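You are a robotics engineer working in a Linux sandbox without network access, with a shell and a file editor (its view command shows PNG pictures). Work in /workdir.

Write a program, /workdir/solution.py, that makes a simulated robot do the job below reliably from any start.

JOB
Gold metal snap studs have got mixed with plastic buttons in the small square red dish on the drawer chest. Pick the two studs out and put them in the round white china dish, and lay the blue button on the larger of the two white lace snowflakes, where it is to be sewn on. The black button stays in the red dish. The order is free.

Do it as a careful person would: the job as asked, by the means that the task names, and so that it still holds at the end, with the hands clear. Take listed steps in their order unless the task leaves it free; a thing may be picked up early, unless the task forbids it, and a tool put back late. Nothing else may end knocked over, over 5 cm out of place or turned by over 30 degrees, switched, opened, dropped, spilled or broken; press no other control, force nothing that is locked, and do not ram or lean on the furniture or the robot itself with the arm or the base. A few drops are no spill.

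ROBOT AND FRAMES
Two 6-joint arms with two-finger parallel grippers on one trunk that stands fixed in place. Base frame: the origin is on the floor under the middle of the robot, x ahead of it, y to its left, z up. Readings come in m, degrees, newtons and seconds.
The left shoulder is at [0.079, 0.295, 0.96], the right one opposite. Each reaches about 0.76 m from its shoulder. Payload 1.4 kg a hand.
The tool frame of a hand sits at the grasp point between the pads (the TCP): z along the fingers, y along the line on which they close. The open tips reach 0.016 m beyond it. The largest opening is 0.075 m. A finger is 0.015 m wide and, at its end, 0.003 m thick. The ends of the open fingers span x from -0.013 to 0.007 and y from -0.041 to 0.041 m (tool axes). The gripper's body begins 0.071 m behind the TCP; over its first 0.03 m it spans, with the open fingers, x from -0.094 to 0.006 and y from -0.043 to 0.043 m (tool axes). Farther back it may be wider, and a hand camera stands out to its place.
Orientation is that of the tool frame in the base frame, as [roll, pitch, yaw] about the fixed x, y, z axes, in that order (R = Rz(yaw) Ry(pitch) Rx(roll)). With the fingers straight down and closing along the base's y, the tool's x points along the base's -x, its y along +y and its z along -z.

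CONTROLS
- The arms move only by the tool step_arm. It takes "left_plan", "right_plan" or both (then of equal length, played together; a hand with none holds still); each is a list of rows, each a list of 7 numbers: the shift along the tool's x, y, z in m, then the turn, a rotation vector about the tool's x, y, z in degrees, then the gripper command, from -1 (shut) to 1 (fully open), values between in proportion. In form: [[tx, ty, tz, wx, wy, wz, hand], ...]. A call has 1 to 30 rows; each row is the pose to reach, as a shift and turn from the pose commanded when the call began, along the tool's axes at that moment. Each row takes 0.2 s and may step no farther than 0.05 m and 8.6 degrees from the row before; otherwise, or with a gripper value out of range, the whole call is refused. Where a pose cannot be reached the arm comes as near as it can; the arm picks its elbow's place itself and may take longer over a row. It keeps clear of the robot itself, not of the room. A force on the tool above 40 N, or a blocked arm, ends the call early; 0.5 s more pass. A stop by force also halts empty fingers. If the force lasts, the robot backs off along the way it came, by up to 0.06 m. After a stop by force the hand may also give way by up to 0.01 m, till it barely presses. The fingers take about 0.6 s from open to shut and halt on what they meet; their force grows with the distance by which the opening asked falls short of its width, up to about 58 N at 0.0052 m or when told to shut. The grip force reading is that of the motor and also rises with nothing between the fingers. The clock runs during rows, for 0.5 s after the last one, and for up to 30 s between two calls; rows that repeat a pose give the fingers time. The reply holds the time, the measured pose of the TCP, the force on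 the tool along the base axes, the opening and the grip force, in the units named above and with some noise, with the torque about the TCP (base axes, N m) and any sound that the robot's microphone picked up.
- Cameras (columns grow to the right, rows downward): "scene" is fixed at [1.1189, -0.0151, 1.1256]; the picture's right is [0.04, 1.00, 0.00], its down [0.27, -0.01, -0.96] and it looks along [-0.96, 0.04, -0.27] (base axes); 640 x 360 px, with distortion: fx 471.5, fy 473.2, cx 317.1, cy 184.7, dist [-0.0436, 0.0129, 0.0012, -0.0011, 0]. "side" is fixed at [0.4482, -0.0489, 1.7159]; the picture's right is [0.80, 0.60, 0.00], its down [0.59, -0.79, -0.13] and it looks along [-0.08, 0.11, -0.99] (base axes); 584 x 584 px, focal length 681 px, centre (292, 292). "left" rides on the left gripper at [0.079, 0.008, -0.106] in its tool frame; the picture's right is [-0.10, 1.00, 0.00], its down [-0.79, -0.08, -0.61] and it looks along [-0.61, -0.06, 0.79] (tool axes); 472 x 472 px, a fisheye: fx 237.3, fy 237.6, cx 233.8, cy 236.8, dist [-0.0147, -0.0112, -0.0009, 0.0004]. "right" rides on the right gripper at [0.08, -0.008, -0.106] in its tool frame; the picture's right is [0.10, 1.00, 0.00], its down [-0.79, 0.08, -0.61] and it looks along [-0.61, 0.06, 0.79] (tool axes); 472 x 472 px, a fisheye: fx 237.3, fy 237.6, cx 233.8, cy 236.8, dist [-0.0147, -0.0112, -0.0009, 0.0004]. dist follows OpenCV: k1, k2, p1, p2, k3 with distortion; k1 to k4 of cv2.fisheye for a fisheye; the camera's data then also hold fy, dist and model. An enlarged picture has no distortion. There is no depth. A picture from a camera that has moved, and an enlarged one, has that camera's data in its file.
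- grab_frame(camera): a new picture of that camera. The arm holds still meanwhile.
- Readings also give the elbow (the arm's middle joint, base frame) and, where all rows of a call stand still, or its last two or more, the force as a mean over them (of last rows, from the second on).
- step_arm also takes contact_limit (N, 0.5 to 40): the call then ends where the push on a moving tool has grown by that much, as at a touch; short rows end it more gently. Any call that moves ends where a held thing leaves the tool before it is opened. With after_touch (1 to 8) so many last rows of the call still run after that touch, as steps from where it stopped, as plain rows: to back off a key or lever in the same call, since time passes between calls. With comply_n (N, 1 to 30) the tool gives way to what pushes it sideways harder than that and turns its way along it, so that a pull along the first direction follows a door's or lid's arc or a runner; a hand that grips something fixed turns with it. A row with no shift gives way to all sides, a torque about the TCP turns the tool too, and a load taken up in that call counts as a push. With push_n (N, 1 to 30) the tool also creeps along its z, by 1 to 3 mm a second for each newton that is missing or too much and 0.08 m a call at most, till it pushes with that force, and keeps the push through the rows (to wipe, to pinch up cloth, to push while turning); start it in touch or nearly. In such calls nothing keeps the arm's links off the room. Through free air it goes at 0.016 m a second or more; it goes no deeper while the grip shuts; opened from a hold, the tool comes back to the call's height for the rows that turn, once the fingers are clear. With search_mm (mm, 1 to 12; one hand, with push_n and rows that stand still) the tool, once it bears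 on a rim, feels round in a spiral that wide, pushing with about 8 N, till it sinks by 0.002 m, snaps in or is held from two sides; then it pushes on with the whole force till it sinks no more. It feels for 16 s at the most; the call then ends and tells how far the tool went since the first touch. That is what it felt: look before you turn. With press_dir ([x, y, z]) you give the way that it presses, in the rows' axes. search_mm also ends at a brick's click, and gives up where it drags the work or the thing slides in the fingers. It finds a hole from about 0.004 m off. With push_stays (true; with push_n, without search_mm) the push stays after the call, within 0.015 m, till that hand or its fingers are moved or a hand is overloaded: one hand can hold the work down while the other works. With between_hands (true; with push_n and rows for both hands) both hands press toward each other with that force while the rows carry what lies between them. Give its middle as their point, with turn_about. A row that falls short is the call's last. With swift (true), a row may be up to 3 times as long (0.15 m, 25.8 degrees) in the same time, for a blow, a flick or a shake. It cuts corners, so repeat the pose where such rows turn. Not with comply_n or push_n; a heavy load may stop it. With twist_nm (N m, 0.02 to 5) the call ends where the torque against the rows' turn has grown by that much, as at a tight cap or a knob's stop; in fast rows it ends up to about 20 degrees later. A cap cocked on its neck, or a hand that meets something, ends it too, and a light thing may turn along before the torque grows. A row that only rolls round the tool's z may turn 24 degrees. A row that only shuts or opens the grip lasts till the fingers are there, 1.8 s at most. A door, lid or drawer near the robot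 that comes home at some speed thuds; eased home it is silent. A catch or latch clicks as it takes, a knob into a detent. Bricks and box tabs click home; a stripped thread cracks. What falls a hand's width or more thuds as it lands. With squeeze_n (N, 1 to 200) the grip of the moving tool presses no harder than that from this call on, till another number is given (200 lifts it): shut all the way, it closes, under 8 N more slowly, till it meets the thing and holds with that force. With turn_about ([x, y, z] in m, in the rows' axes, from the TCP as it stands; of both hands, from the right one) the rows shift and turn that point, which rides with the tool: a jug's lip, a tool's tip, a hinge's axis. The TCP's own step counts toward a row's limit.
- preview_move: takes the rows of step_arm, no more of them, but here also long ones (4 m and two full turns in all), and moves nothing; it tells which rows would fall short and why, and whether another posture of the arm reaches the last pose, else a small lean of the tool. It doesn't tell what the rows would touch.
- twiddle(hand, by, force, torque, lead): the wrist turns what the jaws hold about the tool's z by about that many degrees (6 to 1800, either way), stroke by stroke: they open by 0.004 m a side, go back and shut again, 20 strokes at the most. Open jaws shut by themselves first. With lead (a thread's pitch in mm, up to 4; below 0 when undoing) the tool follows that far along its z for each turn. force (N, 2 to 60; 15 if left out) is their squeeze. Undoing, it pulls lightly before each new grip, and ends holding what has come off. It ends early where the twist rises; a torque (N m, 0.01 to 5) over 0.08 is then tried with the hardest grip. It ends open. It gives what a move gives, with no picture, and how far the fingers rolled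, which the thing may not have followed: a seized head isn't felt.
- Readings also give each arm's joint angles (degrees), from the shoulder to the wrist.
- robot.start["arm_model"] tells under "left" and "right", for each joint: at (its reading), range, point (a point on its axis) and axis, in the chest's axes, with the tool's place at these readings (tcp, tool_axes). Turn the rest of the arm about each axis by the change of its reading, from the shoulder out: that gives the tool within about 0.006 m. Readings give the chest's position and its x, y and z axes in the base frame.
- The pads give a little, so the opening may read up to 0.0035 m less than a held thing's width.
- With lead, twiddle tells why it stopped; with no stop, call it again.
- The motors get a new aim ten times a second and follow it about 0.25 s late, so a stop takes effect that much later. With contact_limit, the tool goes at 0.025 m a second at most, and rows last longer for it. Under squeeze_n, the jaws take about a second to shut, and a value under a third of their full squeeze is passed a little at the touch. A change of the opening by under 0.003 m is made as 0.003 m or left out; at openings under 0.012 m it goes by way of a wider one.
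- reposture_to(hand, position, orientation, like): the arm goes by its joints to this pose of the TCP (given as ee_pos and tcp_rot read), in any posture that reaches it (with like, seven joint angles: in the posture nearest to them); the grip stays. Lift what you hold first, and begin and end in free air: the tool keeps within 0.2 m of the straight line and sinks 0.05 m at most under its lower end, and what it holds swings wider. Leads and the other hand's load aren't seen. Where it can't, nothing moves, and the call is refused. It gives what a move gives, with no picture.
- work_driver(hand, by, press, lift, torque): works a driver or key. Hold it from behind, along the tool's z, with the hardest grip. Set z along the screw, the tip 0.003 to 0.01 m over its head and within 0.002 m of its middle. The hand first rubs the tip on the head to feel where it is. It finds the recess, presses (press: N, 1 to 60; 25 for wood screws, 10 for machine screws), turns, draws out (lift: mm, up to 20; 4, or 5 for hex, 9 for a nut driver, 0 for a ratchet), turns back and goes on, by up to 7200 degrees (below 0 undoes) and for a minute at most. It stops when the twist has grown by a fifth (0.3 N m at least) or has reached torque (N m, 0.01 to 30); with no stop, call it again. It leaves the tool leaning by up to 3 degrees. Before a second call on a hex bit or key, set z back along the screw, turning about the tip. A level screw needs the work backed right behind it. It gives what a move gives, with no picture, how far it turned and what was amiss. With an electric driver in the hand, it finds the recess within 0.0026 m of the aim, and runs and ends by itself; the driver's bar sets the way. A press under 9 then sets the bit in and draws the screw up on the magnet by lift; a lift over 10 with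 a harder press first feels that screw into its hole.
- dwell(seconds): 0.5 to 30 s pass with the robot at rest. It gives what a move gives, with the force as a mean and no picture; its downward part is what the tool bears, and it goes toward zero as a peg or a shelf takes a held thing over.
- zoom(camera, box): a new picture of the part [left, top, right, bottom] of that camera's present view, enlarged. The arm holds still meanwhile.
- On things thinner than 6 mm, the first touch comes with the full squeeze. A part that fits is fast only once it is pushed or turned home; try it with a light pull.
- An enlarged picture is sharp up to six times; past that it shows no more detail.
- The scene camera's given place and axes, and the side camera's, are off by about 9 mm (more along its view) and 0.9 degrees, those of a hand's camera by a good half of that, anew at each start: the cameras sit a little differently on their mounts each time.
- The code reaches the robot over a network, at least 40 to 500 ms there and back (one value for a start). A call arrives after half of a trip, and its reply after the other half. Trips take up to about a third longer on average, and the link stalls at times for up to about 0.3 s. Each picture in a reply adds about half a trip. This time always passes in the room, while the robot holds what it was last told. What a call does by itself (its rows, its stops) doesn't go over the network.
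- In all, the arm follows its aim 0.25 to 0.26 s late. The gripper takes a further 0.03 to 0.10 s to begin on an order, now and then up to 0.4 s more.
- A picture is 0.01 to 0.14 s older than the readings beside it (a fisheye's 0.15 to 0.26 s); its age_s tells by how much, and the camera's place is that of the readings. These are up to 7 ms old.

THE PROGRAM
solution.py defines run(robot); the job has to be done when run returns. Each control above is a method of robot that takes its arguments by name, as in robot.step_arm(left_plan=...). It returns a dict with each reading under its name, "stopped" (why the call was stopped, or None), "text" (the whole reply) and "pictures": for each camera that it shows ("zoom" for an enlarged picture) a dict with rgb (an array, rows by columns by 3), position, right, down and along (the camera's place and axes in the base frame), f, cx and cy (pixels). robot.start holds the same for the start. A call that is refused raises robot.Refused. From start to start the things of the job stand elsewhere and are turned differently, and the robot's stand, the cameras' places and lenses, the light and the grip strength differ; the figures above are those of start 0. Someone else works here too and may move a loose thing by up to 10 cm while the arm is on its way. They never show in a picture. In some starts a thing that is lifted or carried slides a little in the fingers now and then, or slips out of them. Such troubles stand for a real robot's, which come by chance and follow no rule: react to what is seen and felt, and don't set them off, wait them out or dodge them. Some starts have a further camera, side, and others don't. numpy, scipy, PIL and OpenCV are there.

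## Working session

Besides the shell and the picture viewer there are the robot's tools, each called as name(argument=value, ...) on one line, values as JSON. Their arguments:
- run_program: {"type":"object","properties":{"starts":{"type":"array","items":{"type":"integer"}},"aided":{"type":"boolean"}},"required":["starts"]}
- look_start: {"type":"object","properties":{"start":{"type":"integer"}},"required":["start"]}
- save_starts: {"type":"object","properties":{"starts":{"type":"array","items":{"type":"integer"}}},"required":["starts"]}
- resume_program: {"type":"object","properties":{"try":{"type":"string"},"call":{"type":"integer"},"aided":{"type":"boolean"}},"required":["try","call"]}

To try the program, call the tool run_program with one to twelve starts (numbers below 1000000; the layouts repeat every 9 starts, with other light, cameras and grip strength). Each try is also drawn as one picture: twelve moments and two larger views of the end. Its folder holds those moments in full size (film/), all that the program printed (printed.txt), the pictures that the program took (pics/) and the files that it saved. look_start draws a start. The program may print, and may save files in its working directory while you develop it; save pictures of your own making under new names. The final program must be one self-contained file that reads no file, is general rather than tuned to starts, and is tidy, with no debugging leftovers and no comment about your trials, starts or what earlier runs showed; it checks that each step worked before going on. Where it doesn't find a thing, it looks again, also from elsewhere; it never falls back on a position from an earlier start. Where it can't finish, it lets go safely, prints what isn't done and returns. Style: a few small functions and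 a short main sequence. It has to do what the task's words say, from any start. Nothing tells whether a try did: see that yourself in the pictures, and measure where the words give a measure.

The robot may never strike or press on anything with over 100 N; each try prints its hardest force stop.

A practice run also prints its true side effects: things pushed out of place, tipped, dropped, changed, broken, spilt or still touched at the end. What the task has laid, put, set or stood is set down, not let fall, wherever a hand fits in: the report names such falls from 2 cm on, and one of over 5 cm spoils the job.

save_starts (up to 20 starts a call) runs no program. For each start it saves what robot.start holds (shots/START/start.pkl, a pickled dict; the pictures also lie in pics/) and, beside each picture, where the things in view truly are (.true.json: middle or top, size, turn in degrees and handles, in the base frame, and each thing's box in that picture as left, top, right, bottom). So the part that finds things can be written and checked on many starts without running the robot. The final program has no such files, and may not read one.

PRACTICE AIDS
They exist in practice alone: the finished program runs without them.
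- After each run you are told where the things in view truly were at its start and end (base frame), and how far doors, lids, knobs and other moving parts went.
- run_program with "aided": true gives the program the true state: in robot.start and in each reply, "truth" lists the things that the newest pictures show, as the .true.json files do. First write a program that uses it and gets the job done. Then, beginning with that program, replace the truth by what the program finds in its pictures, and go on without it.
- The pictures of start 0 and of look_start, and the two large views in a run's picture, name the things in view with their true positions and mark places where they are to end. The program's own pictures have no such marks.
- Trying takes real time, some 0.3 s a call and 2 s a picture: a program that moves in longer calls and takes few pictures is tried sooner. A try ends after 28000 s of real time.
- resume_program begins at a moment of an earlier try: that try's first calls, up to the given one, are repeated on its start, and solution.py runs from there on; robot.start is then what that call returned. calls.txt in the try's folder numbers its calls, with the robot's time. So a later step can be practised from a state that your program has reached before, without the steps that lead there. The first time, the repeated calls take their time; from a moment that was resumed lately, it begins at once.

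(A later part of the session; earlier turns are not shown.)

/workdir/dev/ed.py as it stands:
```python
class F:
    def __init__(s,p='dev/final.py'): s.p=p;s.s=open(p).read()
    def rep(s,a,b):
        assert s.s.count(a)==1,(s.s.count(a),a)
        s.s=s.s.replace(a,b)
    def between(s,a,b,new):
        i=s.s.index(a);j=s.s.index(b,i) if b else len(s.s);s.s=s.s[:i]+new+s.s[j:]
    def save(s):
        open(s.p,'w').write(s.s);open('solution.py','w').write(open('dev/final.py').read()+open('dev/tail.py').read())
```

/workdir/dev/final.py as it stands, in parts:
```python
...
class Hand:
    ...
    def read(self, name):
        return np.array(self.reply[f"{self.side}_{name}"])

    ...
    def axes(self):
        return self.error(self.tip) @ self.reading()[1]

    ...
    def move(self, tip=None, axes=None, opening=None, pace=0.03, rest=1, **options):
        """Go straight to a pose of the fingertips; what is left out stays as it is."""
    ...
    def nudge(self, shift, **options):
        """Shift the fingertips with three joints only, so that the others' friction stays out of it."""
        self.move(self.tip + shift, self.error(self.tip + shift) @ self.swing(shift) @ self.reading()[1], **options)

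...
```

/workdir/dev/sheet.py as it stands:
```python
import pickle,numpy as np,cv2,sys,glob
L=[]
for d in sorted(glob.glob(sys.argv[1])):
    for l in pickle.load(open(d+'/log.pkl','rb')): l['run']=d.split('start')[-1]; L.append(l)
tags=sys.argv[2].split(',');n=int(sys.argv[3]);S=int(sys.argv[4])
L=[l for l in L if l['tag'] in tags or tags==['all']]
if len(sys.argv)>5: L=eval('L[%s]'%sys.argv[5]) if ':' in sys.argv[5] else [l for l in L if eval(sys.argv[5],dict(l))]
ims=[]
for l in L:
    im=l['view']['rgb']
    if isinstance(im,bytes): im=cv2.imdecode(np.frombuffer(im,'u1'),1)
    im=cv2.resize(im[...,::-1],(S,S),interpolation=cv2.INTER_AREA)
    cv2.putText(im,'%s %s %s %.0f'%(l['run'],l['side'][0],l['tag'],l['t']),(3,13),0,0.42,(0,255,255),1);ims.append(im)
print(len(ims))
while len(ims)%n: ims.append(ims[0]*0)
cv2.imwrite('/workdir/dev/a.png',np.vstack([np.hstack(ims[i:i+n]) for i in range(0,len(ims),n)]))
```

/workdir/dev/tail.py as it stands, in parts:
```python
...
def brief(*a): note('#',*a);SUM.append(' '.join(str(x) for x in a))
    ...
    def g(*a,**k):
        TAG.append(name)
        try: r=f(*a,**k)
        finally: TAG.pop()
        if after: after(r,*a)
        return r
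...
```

```bash
cd /workdir; python dev/sheet.py 'runs/023_start49' touch,locate,carry,count,holds_blue 4 380 't>355'; ls runs/023_start49/film; python - <<'E'
from PIL import Image
import glob
f=sorted(glob.glob('runs/023_start49/film/*'))
print(f)
ims=[Image.open(x) for x in (f[0],f[-3],f[-2],f[-1])]
print([i.size for i in ims])
a=ims[0].crop((280,220,500,350)).resize((880,520),Image.BICUBIC)
b=Image.open(f[11]).crop((280,220,500,350)).resize((880,520),Image.BICUBIC)
c=Image.new('RGB',(880,1040));c.paste(a,(0,0));c.paste(b,(0,520));c.save('dev/b.png')
E
```

```text
7
00_0s.png
01_33s.png
02_49s.png
03_72s.png
04_97s.png
05_123s.png
06_146s.png
07_184s.png
08_216s.png
09_275s.png
10_328s.png
11_395s.png
['runs/023_start49/film/00_0s.png', 'runs/023_start49/film/01_33s.png', 'runs/023_start49/film/02_49s.png', 'runs/023_start49/film/03_72s.png', 'runs/023_start49/film/04_97s.png', 'runs/023_start49/film/05_123s.png', 'runs/023_start49/film/06_146s.png', 'runs/023_start49/film/07_184s.png', 'runs/023_start49/film/08_216s.png', 'runs/023_start49/film/09_275s.png', 'runs/023_start49/film/10_328s.png', 'runs/023_start49/film/11_395s.png']
[(640, 400), (640, 400), (640, 400), (640, 400)]
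```

View /workdir/dev/a.png

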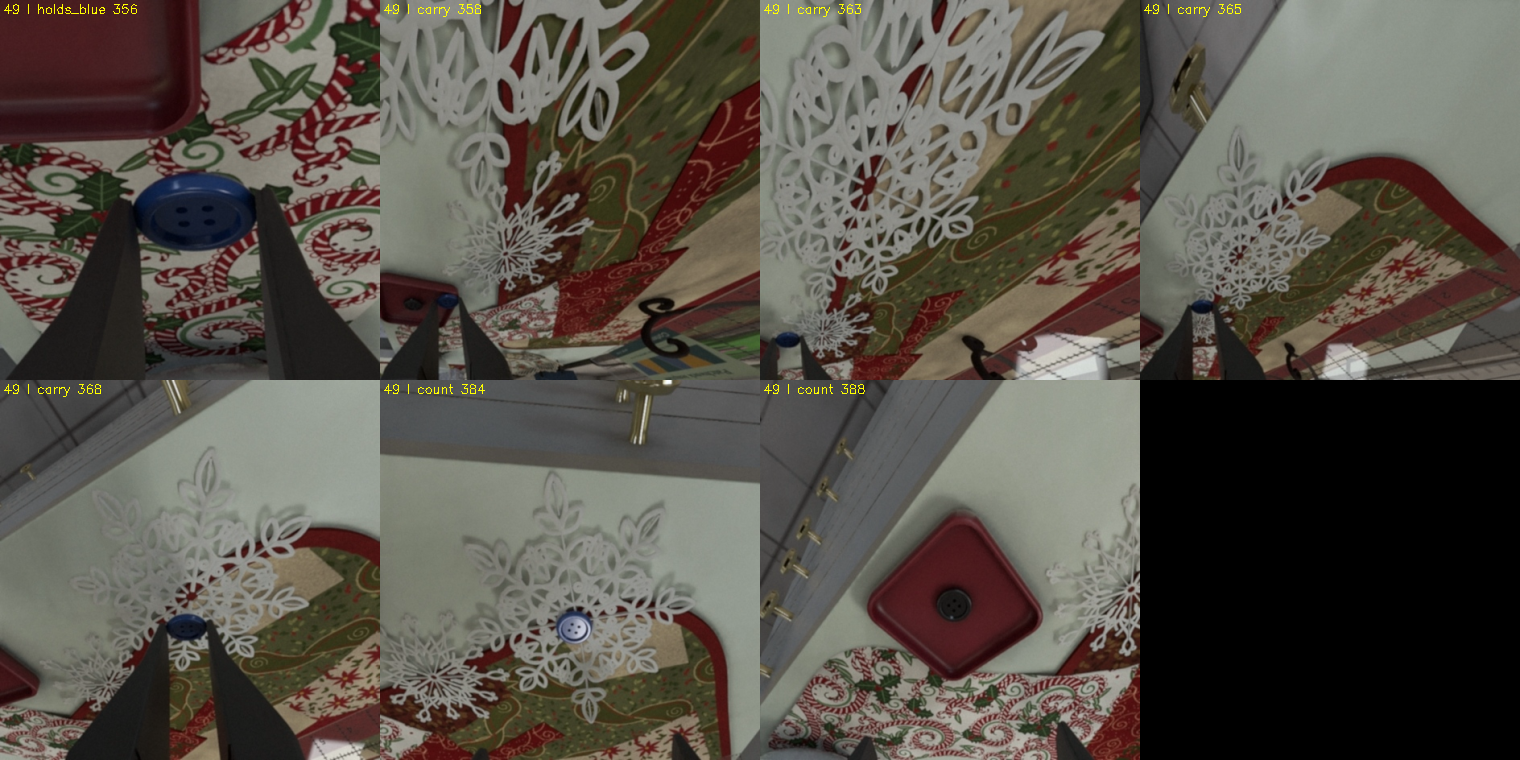

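View /workdir/dev/b.png

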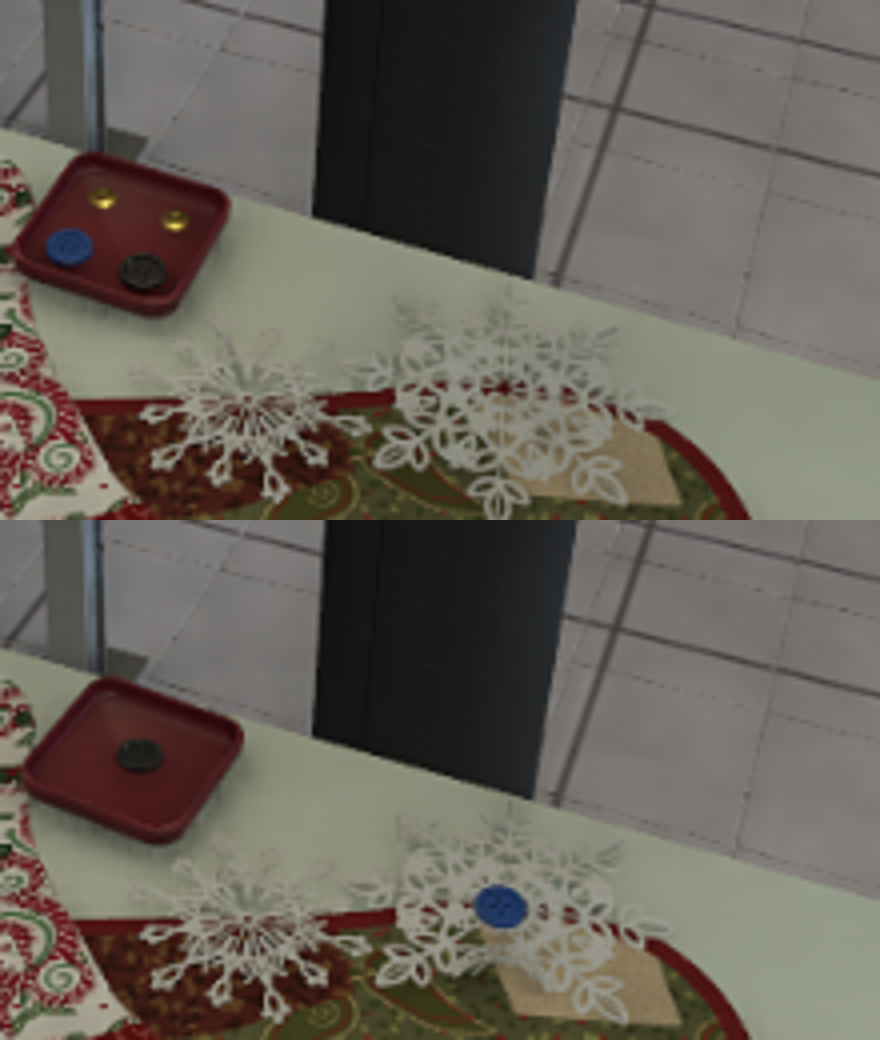

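```bash
cd /workdir; for d in runs/02[123]_*; do echo $d; grep -A3 "holds_blue want" $d/notes.txt | grep want | cut -c1-120; done; echo; for d in runs/020_* runs/019_*; do echo -n "$d "; grep -E "^[lr] [0-9.]+ carry want" $d/notes.txt | sed -E 's/.* at \[([^]]*)\].*/\1/' | awk '{printf "%s ", $3}'; echo; done; cat runs/023_start49/printed.txt | tail -5
```

```text
runs/021_start41
runs/022_start46
runs/022_start48
runs/022_start49
runs/022_start53
runs/023_start48
l 370.5 holds_blue want [19.9  1.7  0. ] moved [23.   1.4 12.2] at [505.5   9.5 798.7] F [-6.9, 3.3, -0.7] gap 0.0209  
l 372.6 carry want [ -5.2  46.5 -14.6] moved [ -9.5  44.7 -25.9] at [496.   54.2 772.8] F [6.3, -4.2, -2.1] gap 0.0209  
runs/023_start49
l 356.3 holds_blue want [20.  -0.5  0.2] moved [23.5 -1.1 15.9] at [493.8 -57.6 808.5] F [-7.6, 5.3, -0.3] gap 0.0207  
l 358.2 carry want [ -4.4  49.3 -21.4] moved [ -5.2  47.9 -31.9] at [488.6  -9.7 776.6] F [7.6, -4.1, -0.2] gap 0.0207  
runs/023_start53
l 414.8 holds_blue want [19.8  2.4 -0.5] moved [22.6 -1.1 15.2] at [473.6 -70.8 806.1] F [-12.9, 9.3, -0.8] gap 0.0208  
l 416.9 carry want [ -2.6  48.7 -14.5] moved [ -5.5  49.2 -26.5] at [468.2 -21.6 779.5] F [6.5, -4.7, -0.2] gap 0.0208  

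runs/020_start41 788.3 786.3 814.5 812.4 784.3 813.1 810.7 810.5 788. 784.7 799.1 796. 796.3 786.9 784.3 
runs/020_start50 790. 787.7 814.5 813.4 786.1 784.1 812.1 810.5 787.5 783.9 785. 782.7 
runs/020_start51 788.9 785.2 788.7 815.8 813.4 811.8 787.1 786.7 816.1 810.6 812.8 786.9 785.8 785.7 786. 
runs/020_start55 785.7 786.2 815.7 812.3 785.9 785.6 814.8 811.3 787.4 783.3 785.4 783. 
runs/020_start56 785.9 814. 810.3 811.6 788. 785.5 814.5 813.4 782.8 783.2 779.8 781.5 
runs/020_start57 791.4 787.3 817.7 815.4 816.2 784.6 783.7 784.4 783.2 
runs/020_start58 785.9 784.2 811.6 811.6 810.6 786.5 783.9 814.6 813.2 787. 788.1 785.8 788. 
runs/020_start59 785.8 812.4 812.6 811.1 787.2 785.9 813.6 812.8 813.2 786. 785.1 785.1 784.7 
runs/020_start60 787.5 786.5 785.9 814.9 812.6 784.9 787.7 810.5 813.5 788.2 784.8 787.7 785.2 
runs/019_start41 788. 786.3 814.7 812.8 787. 784.5 814.2 811.5 789.4 786.6 785.9 786.6 
runs/019_start42 787.7 786.1 814.7 812.1 813.4 788.7 786.3 815.9 812.3 812. 786.3 785.2 785.5 786.1 
runs/019_start44 785.5 784.5 811.1 808.3 809. 786.5 783.3 811.3 811.5 794.5 788.3 788.2 789.6 
runs/019_start46 788.6 787.2 815.3 813.5 813.2 786.8 785. 812.4 812.3 786.2 781.7 787.3 784.1 
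runs/019_start47 785.6 813. 811. 811. 792.4 788.7 818. 816. 815.6 784. 781.1 780.9 781.5 
runs/019_start48 784.6 784.2 813.6 810.8 786.8 786.2 813.7 812.9 812.9 783.3 785.5 785.1 783.6 
runs/019_start49 786.5 784.3 811.9 811.4 792.7 791.9 819.7 816.8 788. 787.9 787.7 786.6 
runs/019_start50 796.9 793. 821.8 819.1 785. 784.9 812.8 811.4 787.2 784.6 784.1 784.5 
runs/019_start51 789.1 784.1 788. 812.8 811.9 787.2 787.6 812.5 812. 786.3 787.2 784.7 785.9 
runs/019_start52 788.7 786.6 787.8 812. 814.9 787.4 783.6 815.6 810.9 812.4 784.2 783.9 785.5 781.9 
runs/019_start53 785.3 812.8 810.2 810.1 785.3 783.3 811.8 810.5 790.9 791.4 791.2 790.6 
runs/019_start54 784.7 783.8 813.4 811.8 788.3 788.4 817.3 814.5 813.8 787.2 785.2 784.4 786.7 
```

```bash
cd /workdir; grep -c STOP runs/0{19,20,22,23}_*/notes.txt | grep -v ':0'; for d in runs/020_start41 runs/022_start53; do echo $d; grep -B9 -A3 "^# STOP" $d/notes.txt | cut -c1-230 | head -34; done
```

```text
runs/019_start42/notes.txt:2
runs/019_start50/notes.txt:1
runs/020_start41/notes.txt:3
runs/020_start56/notes.txt:2
runs/022_start48/notes.txt:1
runs/022_start53/notes.txt:1
runs/020_start41
   find white dish 1.65 [ 448.9 -196.4  800.2] 0
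r 77.8 rise want [ 3.5  2.  26.9] moved [ 5.1  2.3 26.3] at [436.8 -81.  812.6] F [4.2, 2.1, -0.4] gap 0.0118  
r 79.8 carry want [  1.6 -59.4   0.6] moved [  2.3 -60.5   1.9] at [ 439.1 -141.5  814.5] F [4.7, 2.2, -0.7] gap 0.0118  
   find white dish 1.66 [ 446.9 -198.4  800.2] 0
r 82.8 carry want [  3.9 -57.9  -1.3] moved [  4.5 -58.7  -2.1] at [ 443.6 -200.1  812.4] F [-0.9, 0.0, -0.9] gap 0.0118  
   find white dish 1.05 [ 444.9 -199.4  800.2] 0
# carry [ 441.  -200.4  769.2] g11.8
r 85.3 lower want [ -1.6  -0.2 -12. ] moved [ 0.8  1.1 -1.6] at [ 444.4 -199.   810.8] F [-2.4, -0.1, 1.5] gap 0.0118  
r 87.3 lower want [ -2.1  -0.8 -12. ] moved [ -2.5  -0.6 -13.3] at [ 442.  -199.6  797.5] F [0.8, 0.5, -0.4] gap 0.0 stopped in row 2 (right hand): the held thing left the tool; the commanded pose is now the measured one ['stopped
# STOP 87.3 lower stopped in row 2 (right hand): the held thing left [ 442.  -199.6  797.5]
# LOST 87.3 lower [ 442.  -199.6  797.5]
r 89.2 set_down want [0. 0. 0.] moved [-0.1  0.1  0. ] at [ 441.9 -199.6  797.5] F [-0.4, -0.4, -0.1] gap 0.0199  
r 91.0 rise want [ 3.3  0.9 22.8] moved [ 0.9 -0.1 16.1] at [ 442.8 -199.6  813.6] F [1.4, 0.9, -1.2] gap 0.0199  
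--
r 153.7 lower want [ -1.8  -0.7 -12. ] moved [ -2.2  -0.8 -14.2] at [ 446.8 -198.1  794.7] F [-0.2, 0.7, 1.0] gap 0.0118  
r 155.2 lower want [ -0.5  -0.2 -12. ] moved [ -0.9  -0.8 -11. ] at [ 445.9 -198.9  783.7] F [-1.5, 0.5, 1.0] gap 0.0118  
r 156.6 lower want [ 0.1  0.3 -5.1] moved [ 0.7  0.2 -5.3] at [ 446.5 -198.8  778.5] F [-3.6, -1.4, 1.7] gap 0.0118  
r 158.2 lower want [-0.3  0.2 -3. ] moved [-1.7 -0.5 -4.8] at [ 444.8 -199.3  773.7] F [-4.3, 0.0, -0.1] gap 0.0118  
r 159.6 lower want [ 0.7  0.5 -3. ] moved [ 0.1 -0.  -2.5] at [ 444.9 -199.3  771.2] F [-3.5, -1.0, 1.3] gap 0.0118  
r 161.0 lower want [ 0.7  0.6 -3. ] moved [ 0.3  0.  -2.5] at [ 445.2 -199.3  768.7] F [-3.4, -0.3, 1.1] gap 0.0118  
r 162.5 lower want [ 0.5  0.6 -3. ] moved [ 0.2  0.2 -0.8] at [ 445.4 -199.1  767.9] F [-4.3, -1.0, 3.0] gap 0.0115  
r 163.9 lower want [ 0.  0. -3.] moved [ 0.3  0.1 -0.2] at [ 445.7 -199.   767.7] F [-5.2, -1.1, 4.6] gap 0.0118  
r 165.3 lower want [ 0.  0. -3.] moved [2.1 1.  0.9] at [ 447.8 -198.1  768.6] F [1.2, 1.2, 0.8] gap 0.0118 stopped in row 2 (right hand): the force on the tool passed its limit at 40 N (the readings are from after the stop); the 
# STOP 165.3 lower stopped in row 2 (right hand): the force on the to [ 447.8 -198.1  768.6]
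r 167.1 set_down want [0. 0. 0.] moved [ 0.  -0.3 -0.2] at [ 447.8 -198.4  768.4] F [1.0, 0.5, 1.3] gap 0.0196  ['stops so far: 1, the hardest at 40 N']
# rel z768.4 F1.3
r 169.6 rise want [ 7.1  1.9 49.3] moved [ 1.4  0.3 40.3] at [ 449.2 -198.   808.6] F [0.4, 0.0, -2.3] gap 0.0196  ['stops so far: 1, the hardest at 40 N']
--
l 248.7 pick want [0. 0. 0.] moved [ 1.  -0.7  0.1] at [480.3   5.7 764.2] F [-1.7, -0.1, 4.6] gap 0.0207  ['stops so far: 1, the hardest at 40 N']
# shut g20.7
l 250.5 rise want [ 2.7 -1.9 22. ] moved [-0.5  1.3  1.4] at [479.8   7.  765.6] F [-0.9, -1.0, -1.1] gap 0.0207  ['stops so far: 1, the hardest at 40 N']
l 252.4 rise want [ 0.   0.  20.6] moved [-1.4  1.4 16.6] at [478.4   8.3 782.2] F [2.1, -1.9, -1.5] gap 0.0207  ['stops so far: 1, the hardest at 40 N']
l 253.9 rise want [0. 0. 4.] moved [-1.5  1.1  2.6] at [476.9   9.4 784.8] F [-1.5, 0.7, -1.1] gap 0.0207  ['stops so far: 1, the hardest at 40 N']
# rel [ 6.6 -0.   2. ] g20.7
runs/022_start53
r 196.9 lower want [ -1.6  -0.  -12. ] moved [ -4.5  -0.5 -14.9] at [ 431.  -240.3  791.2] F [-0.3, -0.6, 1.5] gap 0.0117  
r 198.2 lower want [  1.1   0.2 -12. ] moved [  0.2  -0.  -12.6] at [ 431.2 -240.3  778.6] F [-4.2, 0.8, 1.8] gap 0.0117  
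r 199.4 lower want [ 1.   0.3 -3. ] moved [ 1.1  0.7 -1.7] at [ 432.3 -239.7  776.9] F [-2.6, 0.0, 0.8] gap 0.0117  
r 200.6 lower want [ 0.3 -0.2 -3. ] moved [ 0.7  0.1 -3.2] at [ 433.  -239.6  773.7] F [-3.8, -0.1, 0.7] gap 0.0117  
r 201.8 lower want [-0.1 -0.2 -3. ] moved [ 0.5  0.2 -2.6] at [ 433.5 -239.4  771.1] F [-3.3, -0.5, 0.9] gap 0.0117  
r 203.0 lower want [-0.4 -0.3 -3. ] moved [ 1.5 -0.1 -1.9] at [ 435.  -239.5  769.2] F [-2.5, -0.3, 1.1] gap 0.0117  
r 204.3 lower want [-1.3 -0.3 -3. ] moved [-0.9 -0.1 -2. ] at [ 434.1 -239.6  767.1] F [-2.3, -0.1, 3.1] gap 0.0117  
r 205.5 lower want [-0.8 -0.2 -3. ] moved [0.2 0.5 0.3] at [ 434.3 -239.1  767.4] F [-2.2, -0.8, 3.7] gap 0.0117  
r 206.7 lower want [ 0.  0. -3.] moved [ 1.3 -0.3  0.1] at [ 435.6 -239.4  767.5] F [2.3, 1.1, 2.0] gap 0.0117 stopped in row 2 (right hand): the force on the tool passed its limit at 40 N (the readings are from after the stop); t
# STOP 206.7 lower stopped in row 2 (right hand): the force on the to [ 435.6 -239.4  767.5]
r 207.9 lower want [ 0.  0. -3.] moved [ 0.2  0.2 -0.2] at [ 435.8 -239.2  767.3] F [2.4, 0.8, 2.6] gap 0.0117  ['stops so far: 1, the hardest at 40 N']
r 209.6 set_down want [0. 0. 0.] moved [ 0.1 -0.5  0. ] at [ 435.9 -239.6  767.3] F [-0.7, 0.5, 2.0] gap 0.0196  ['stops so far: 1, the hardest at 40 N']
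# rel z767.3 F2.0
```

```bash
cd /workdir; python - <<'E'
import glob,re
for d in sorted(glob.glob('runs/019_*')+glob.glob('runs/020_*')):
    t=open(d+'/brief.txt').read()
    out=[]
    for m in re.finditer(r'carry \[\s*(\S+)\s+(\S+)\s+(\S+?)\s*\] g(\S+) \| (STOP[^|]*\| )?rel z(\S+) F(\S+)',t):
        out.append('%s%+.1f/F%s%s'%('B' if float(m[4])>15 else 's',float(m[6])-float(m[3]),m[7],'!' if m[5] else ''))
    print(d[5:],' '.join(out), re.findall(r'STOP (\S+ \S+) .*?\): (.{14})',t))
E
```

```text
019_start41 s-0.5/F1.7 s+1.3/F2.4 B-2.0/F1.6 []
019_start42 s-1.9/F1.6 B+0.0/F0.9 [('102.8 rise', 'the held thing'), ('150.4 lower', 'the held thing')]
019_start44 s+0.8/F5.4 s+0.8/F4.8 B-1.0/F2.0 []
019_start46 s-1.1/F0.8 s+1.4/F-0.3 B+0.1/F1.3 []
019_start47 s+0.1/F1.4 s-0.6/F2.2 B+0.6/F3.5 []
019_start48 s+0.1/F1.8 s-0.7/F0.5 B+0.2/F1.1 []
019_start49 s+0.1/F1.5 s+0.8/F-0.3 B+0.6/F1.9 []
019_start50 s+0.9/F0.5 s+0.7/F3.4 B-1.1/F2.6 [('65.9 rise', 'the held thing')]
019_start51 s-1.1/F-0.2 s-1.0/F2.9 B-0.7/F-0.2 []
019_start52 s-1.7/F1.7 s-1.3/F1.8 B+0.1/F1.4 []
019_start53 s+0.9/F3.9 s+1.2/F3.4 B-1.6/F1.2 []
019_start54 s+0.7/F-0.2 s-0.9/F0.1 B+0.0/F1.2 []
020_start41 s+1.8/F1.3! s+0.6/F1.1 B-0.5/F1.3 [('87.3 lower', 'the held thing'), ('165.3 lower', 'the force on t'), ('259.3 carry', 'the held thing')]
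020_start50 s-0.9/F2.0 s+0.4/F5.6 B-0.5/F2.3 []
020_start51 s-1.9/F0.6 s-0.1/F1.2 B+0.2/F-0.2 []
020_start55 s-1.1/F1.1 s-0.3/F2.2 B-0.7/F2.8 []
020_start56 s+0.4/F2.2 s-0.5/F1.6 B+1.0/F4.3 [('128.3 rise', 'the held thing'), ('248.1 carry', 'the held thing')]
020_start57 s+2.1/F0.6 B-0.2/F3.3 []
020_start58 s+0.7/F3.3 s+0.2/F2.7 B+0.9/F0.4 []
020_start59 s+1.0/F1.2 s-0.2/F1.3 B-0.6/F1.6 []
020_start60 s-0.2/F1.4 s-0.1/F1.2 B-1.7/F0.8 []
```

```bash
cd /workdir; cp dev/final.py dev/final_v14.py; python - <<'E'
import sys; sys.path.insert(0,'dev')
from ed import F
f=F()
f.rep("hand.move(hand.tip + 0.02 * hand.axes[:, 1], pace=0.02)","hand.nudge(0.02 * hand.axes[:, 1], pace=0.02)")
f.rep("target[2] + 0.001)","target[2] + 0.003)")
f.save()
E
awk 'length>120 {print FILENAME": "FNR": "length}' dev/final.py; tail -3 solution.py | cut -c1-80; python -c "import solution"
```

```text
def ease_off(h,i):
    t=h.tip;_ease(h,i);y=h.axes[:,1];d=h.tip-t;brief('ease',np.array([np.cross(y
wrap('holds_blue',lambda r,h:brief('blue',r));wrap('tip_over',lambda r,h,*a:brie
```

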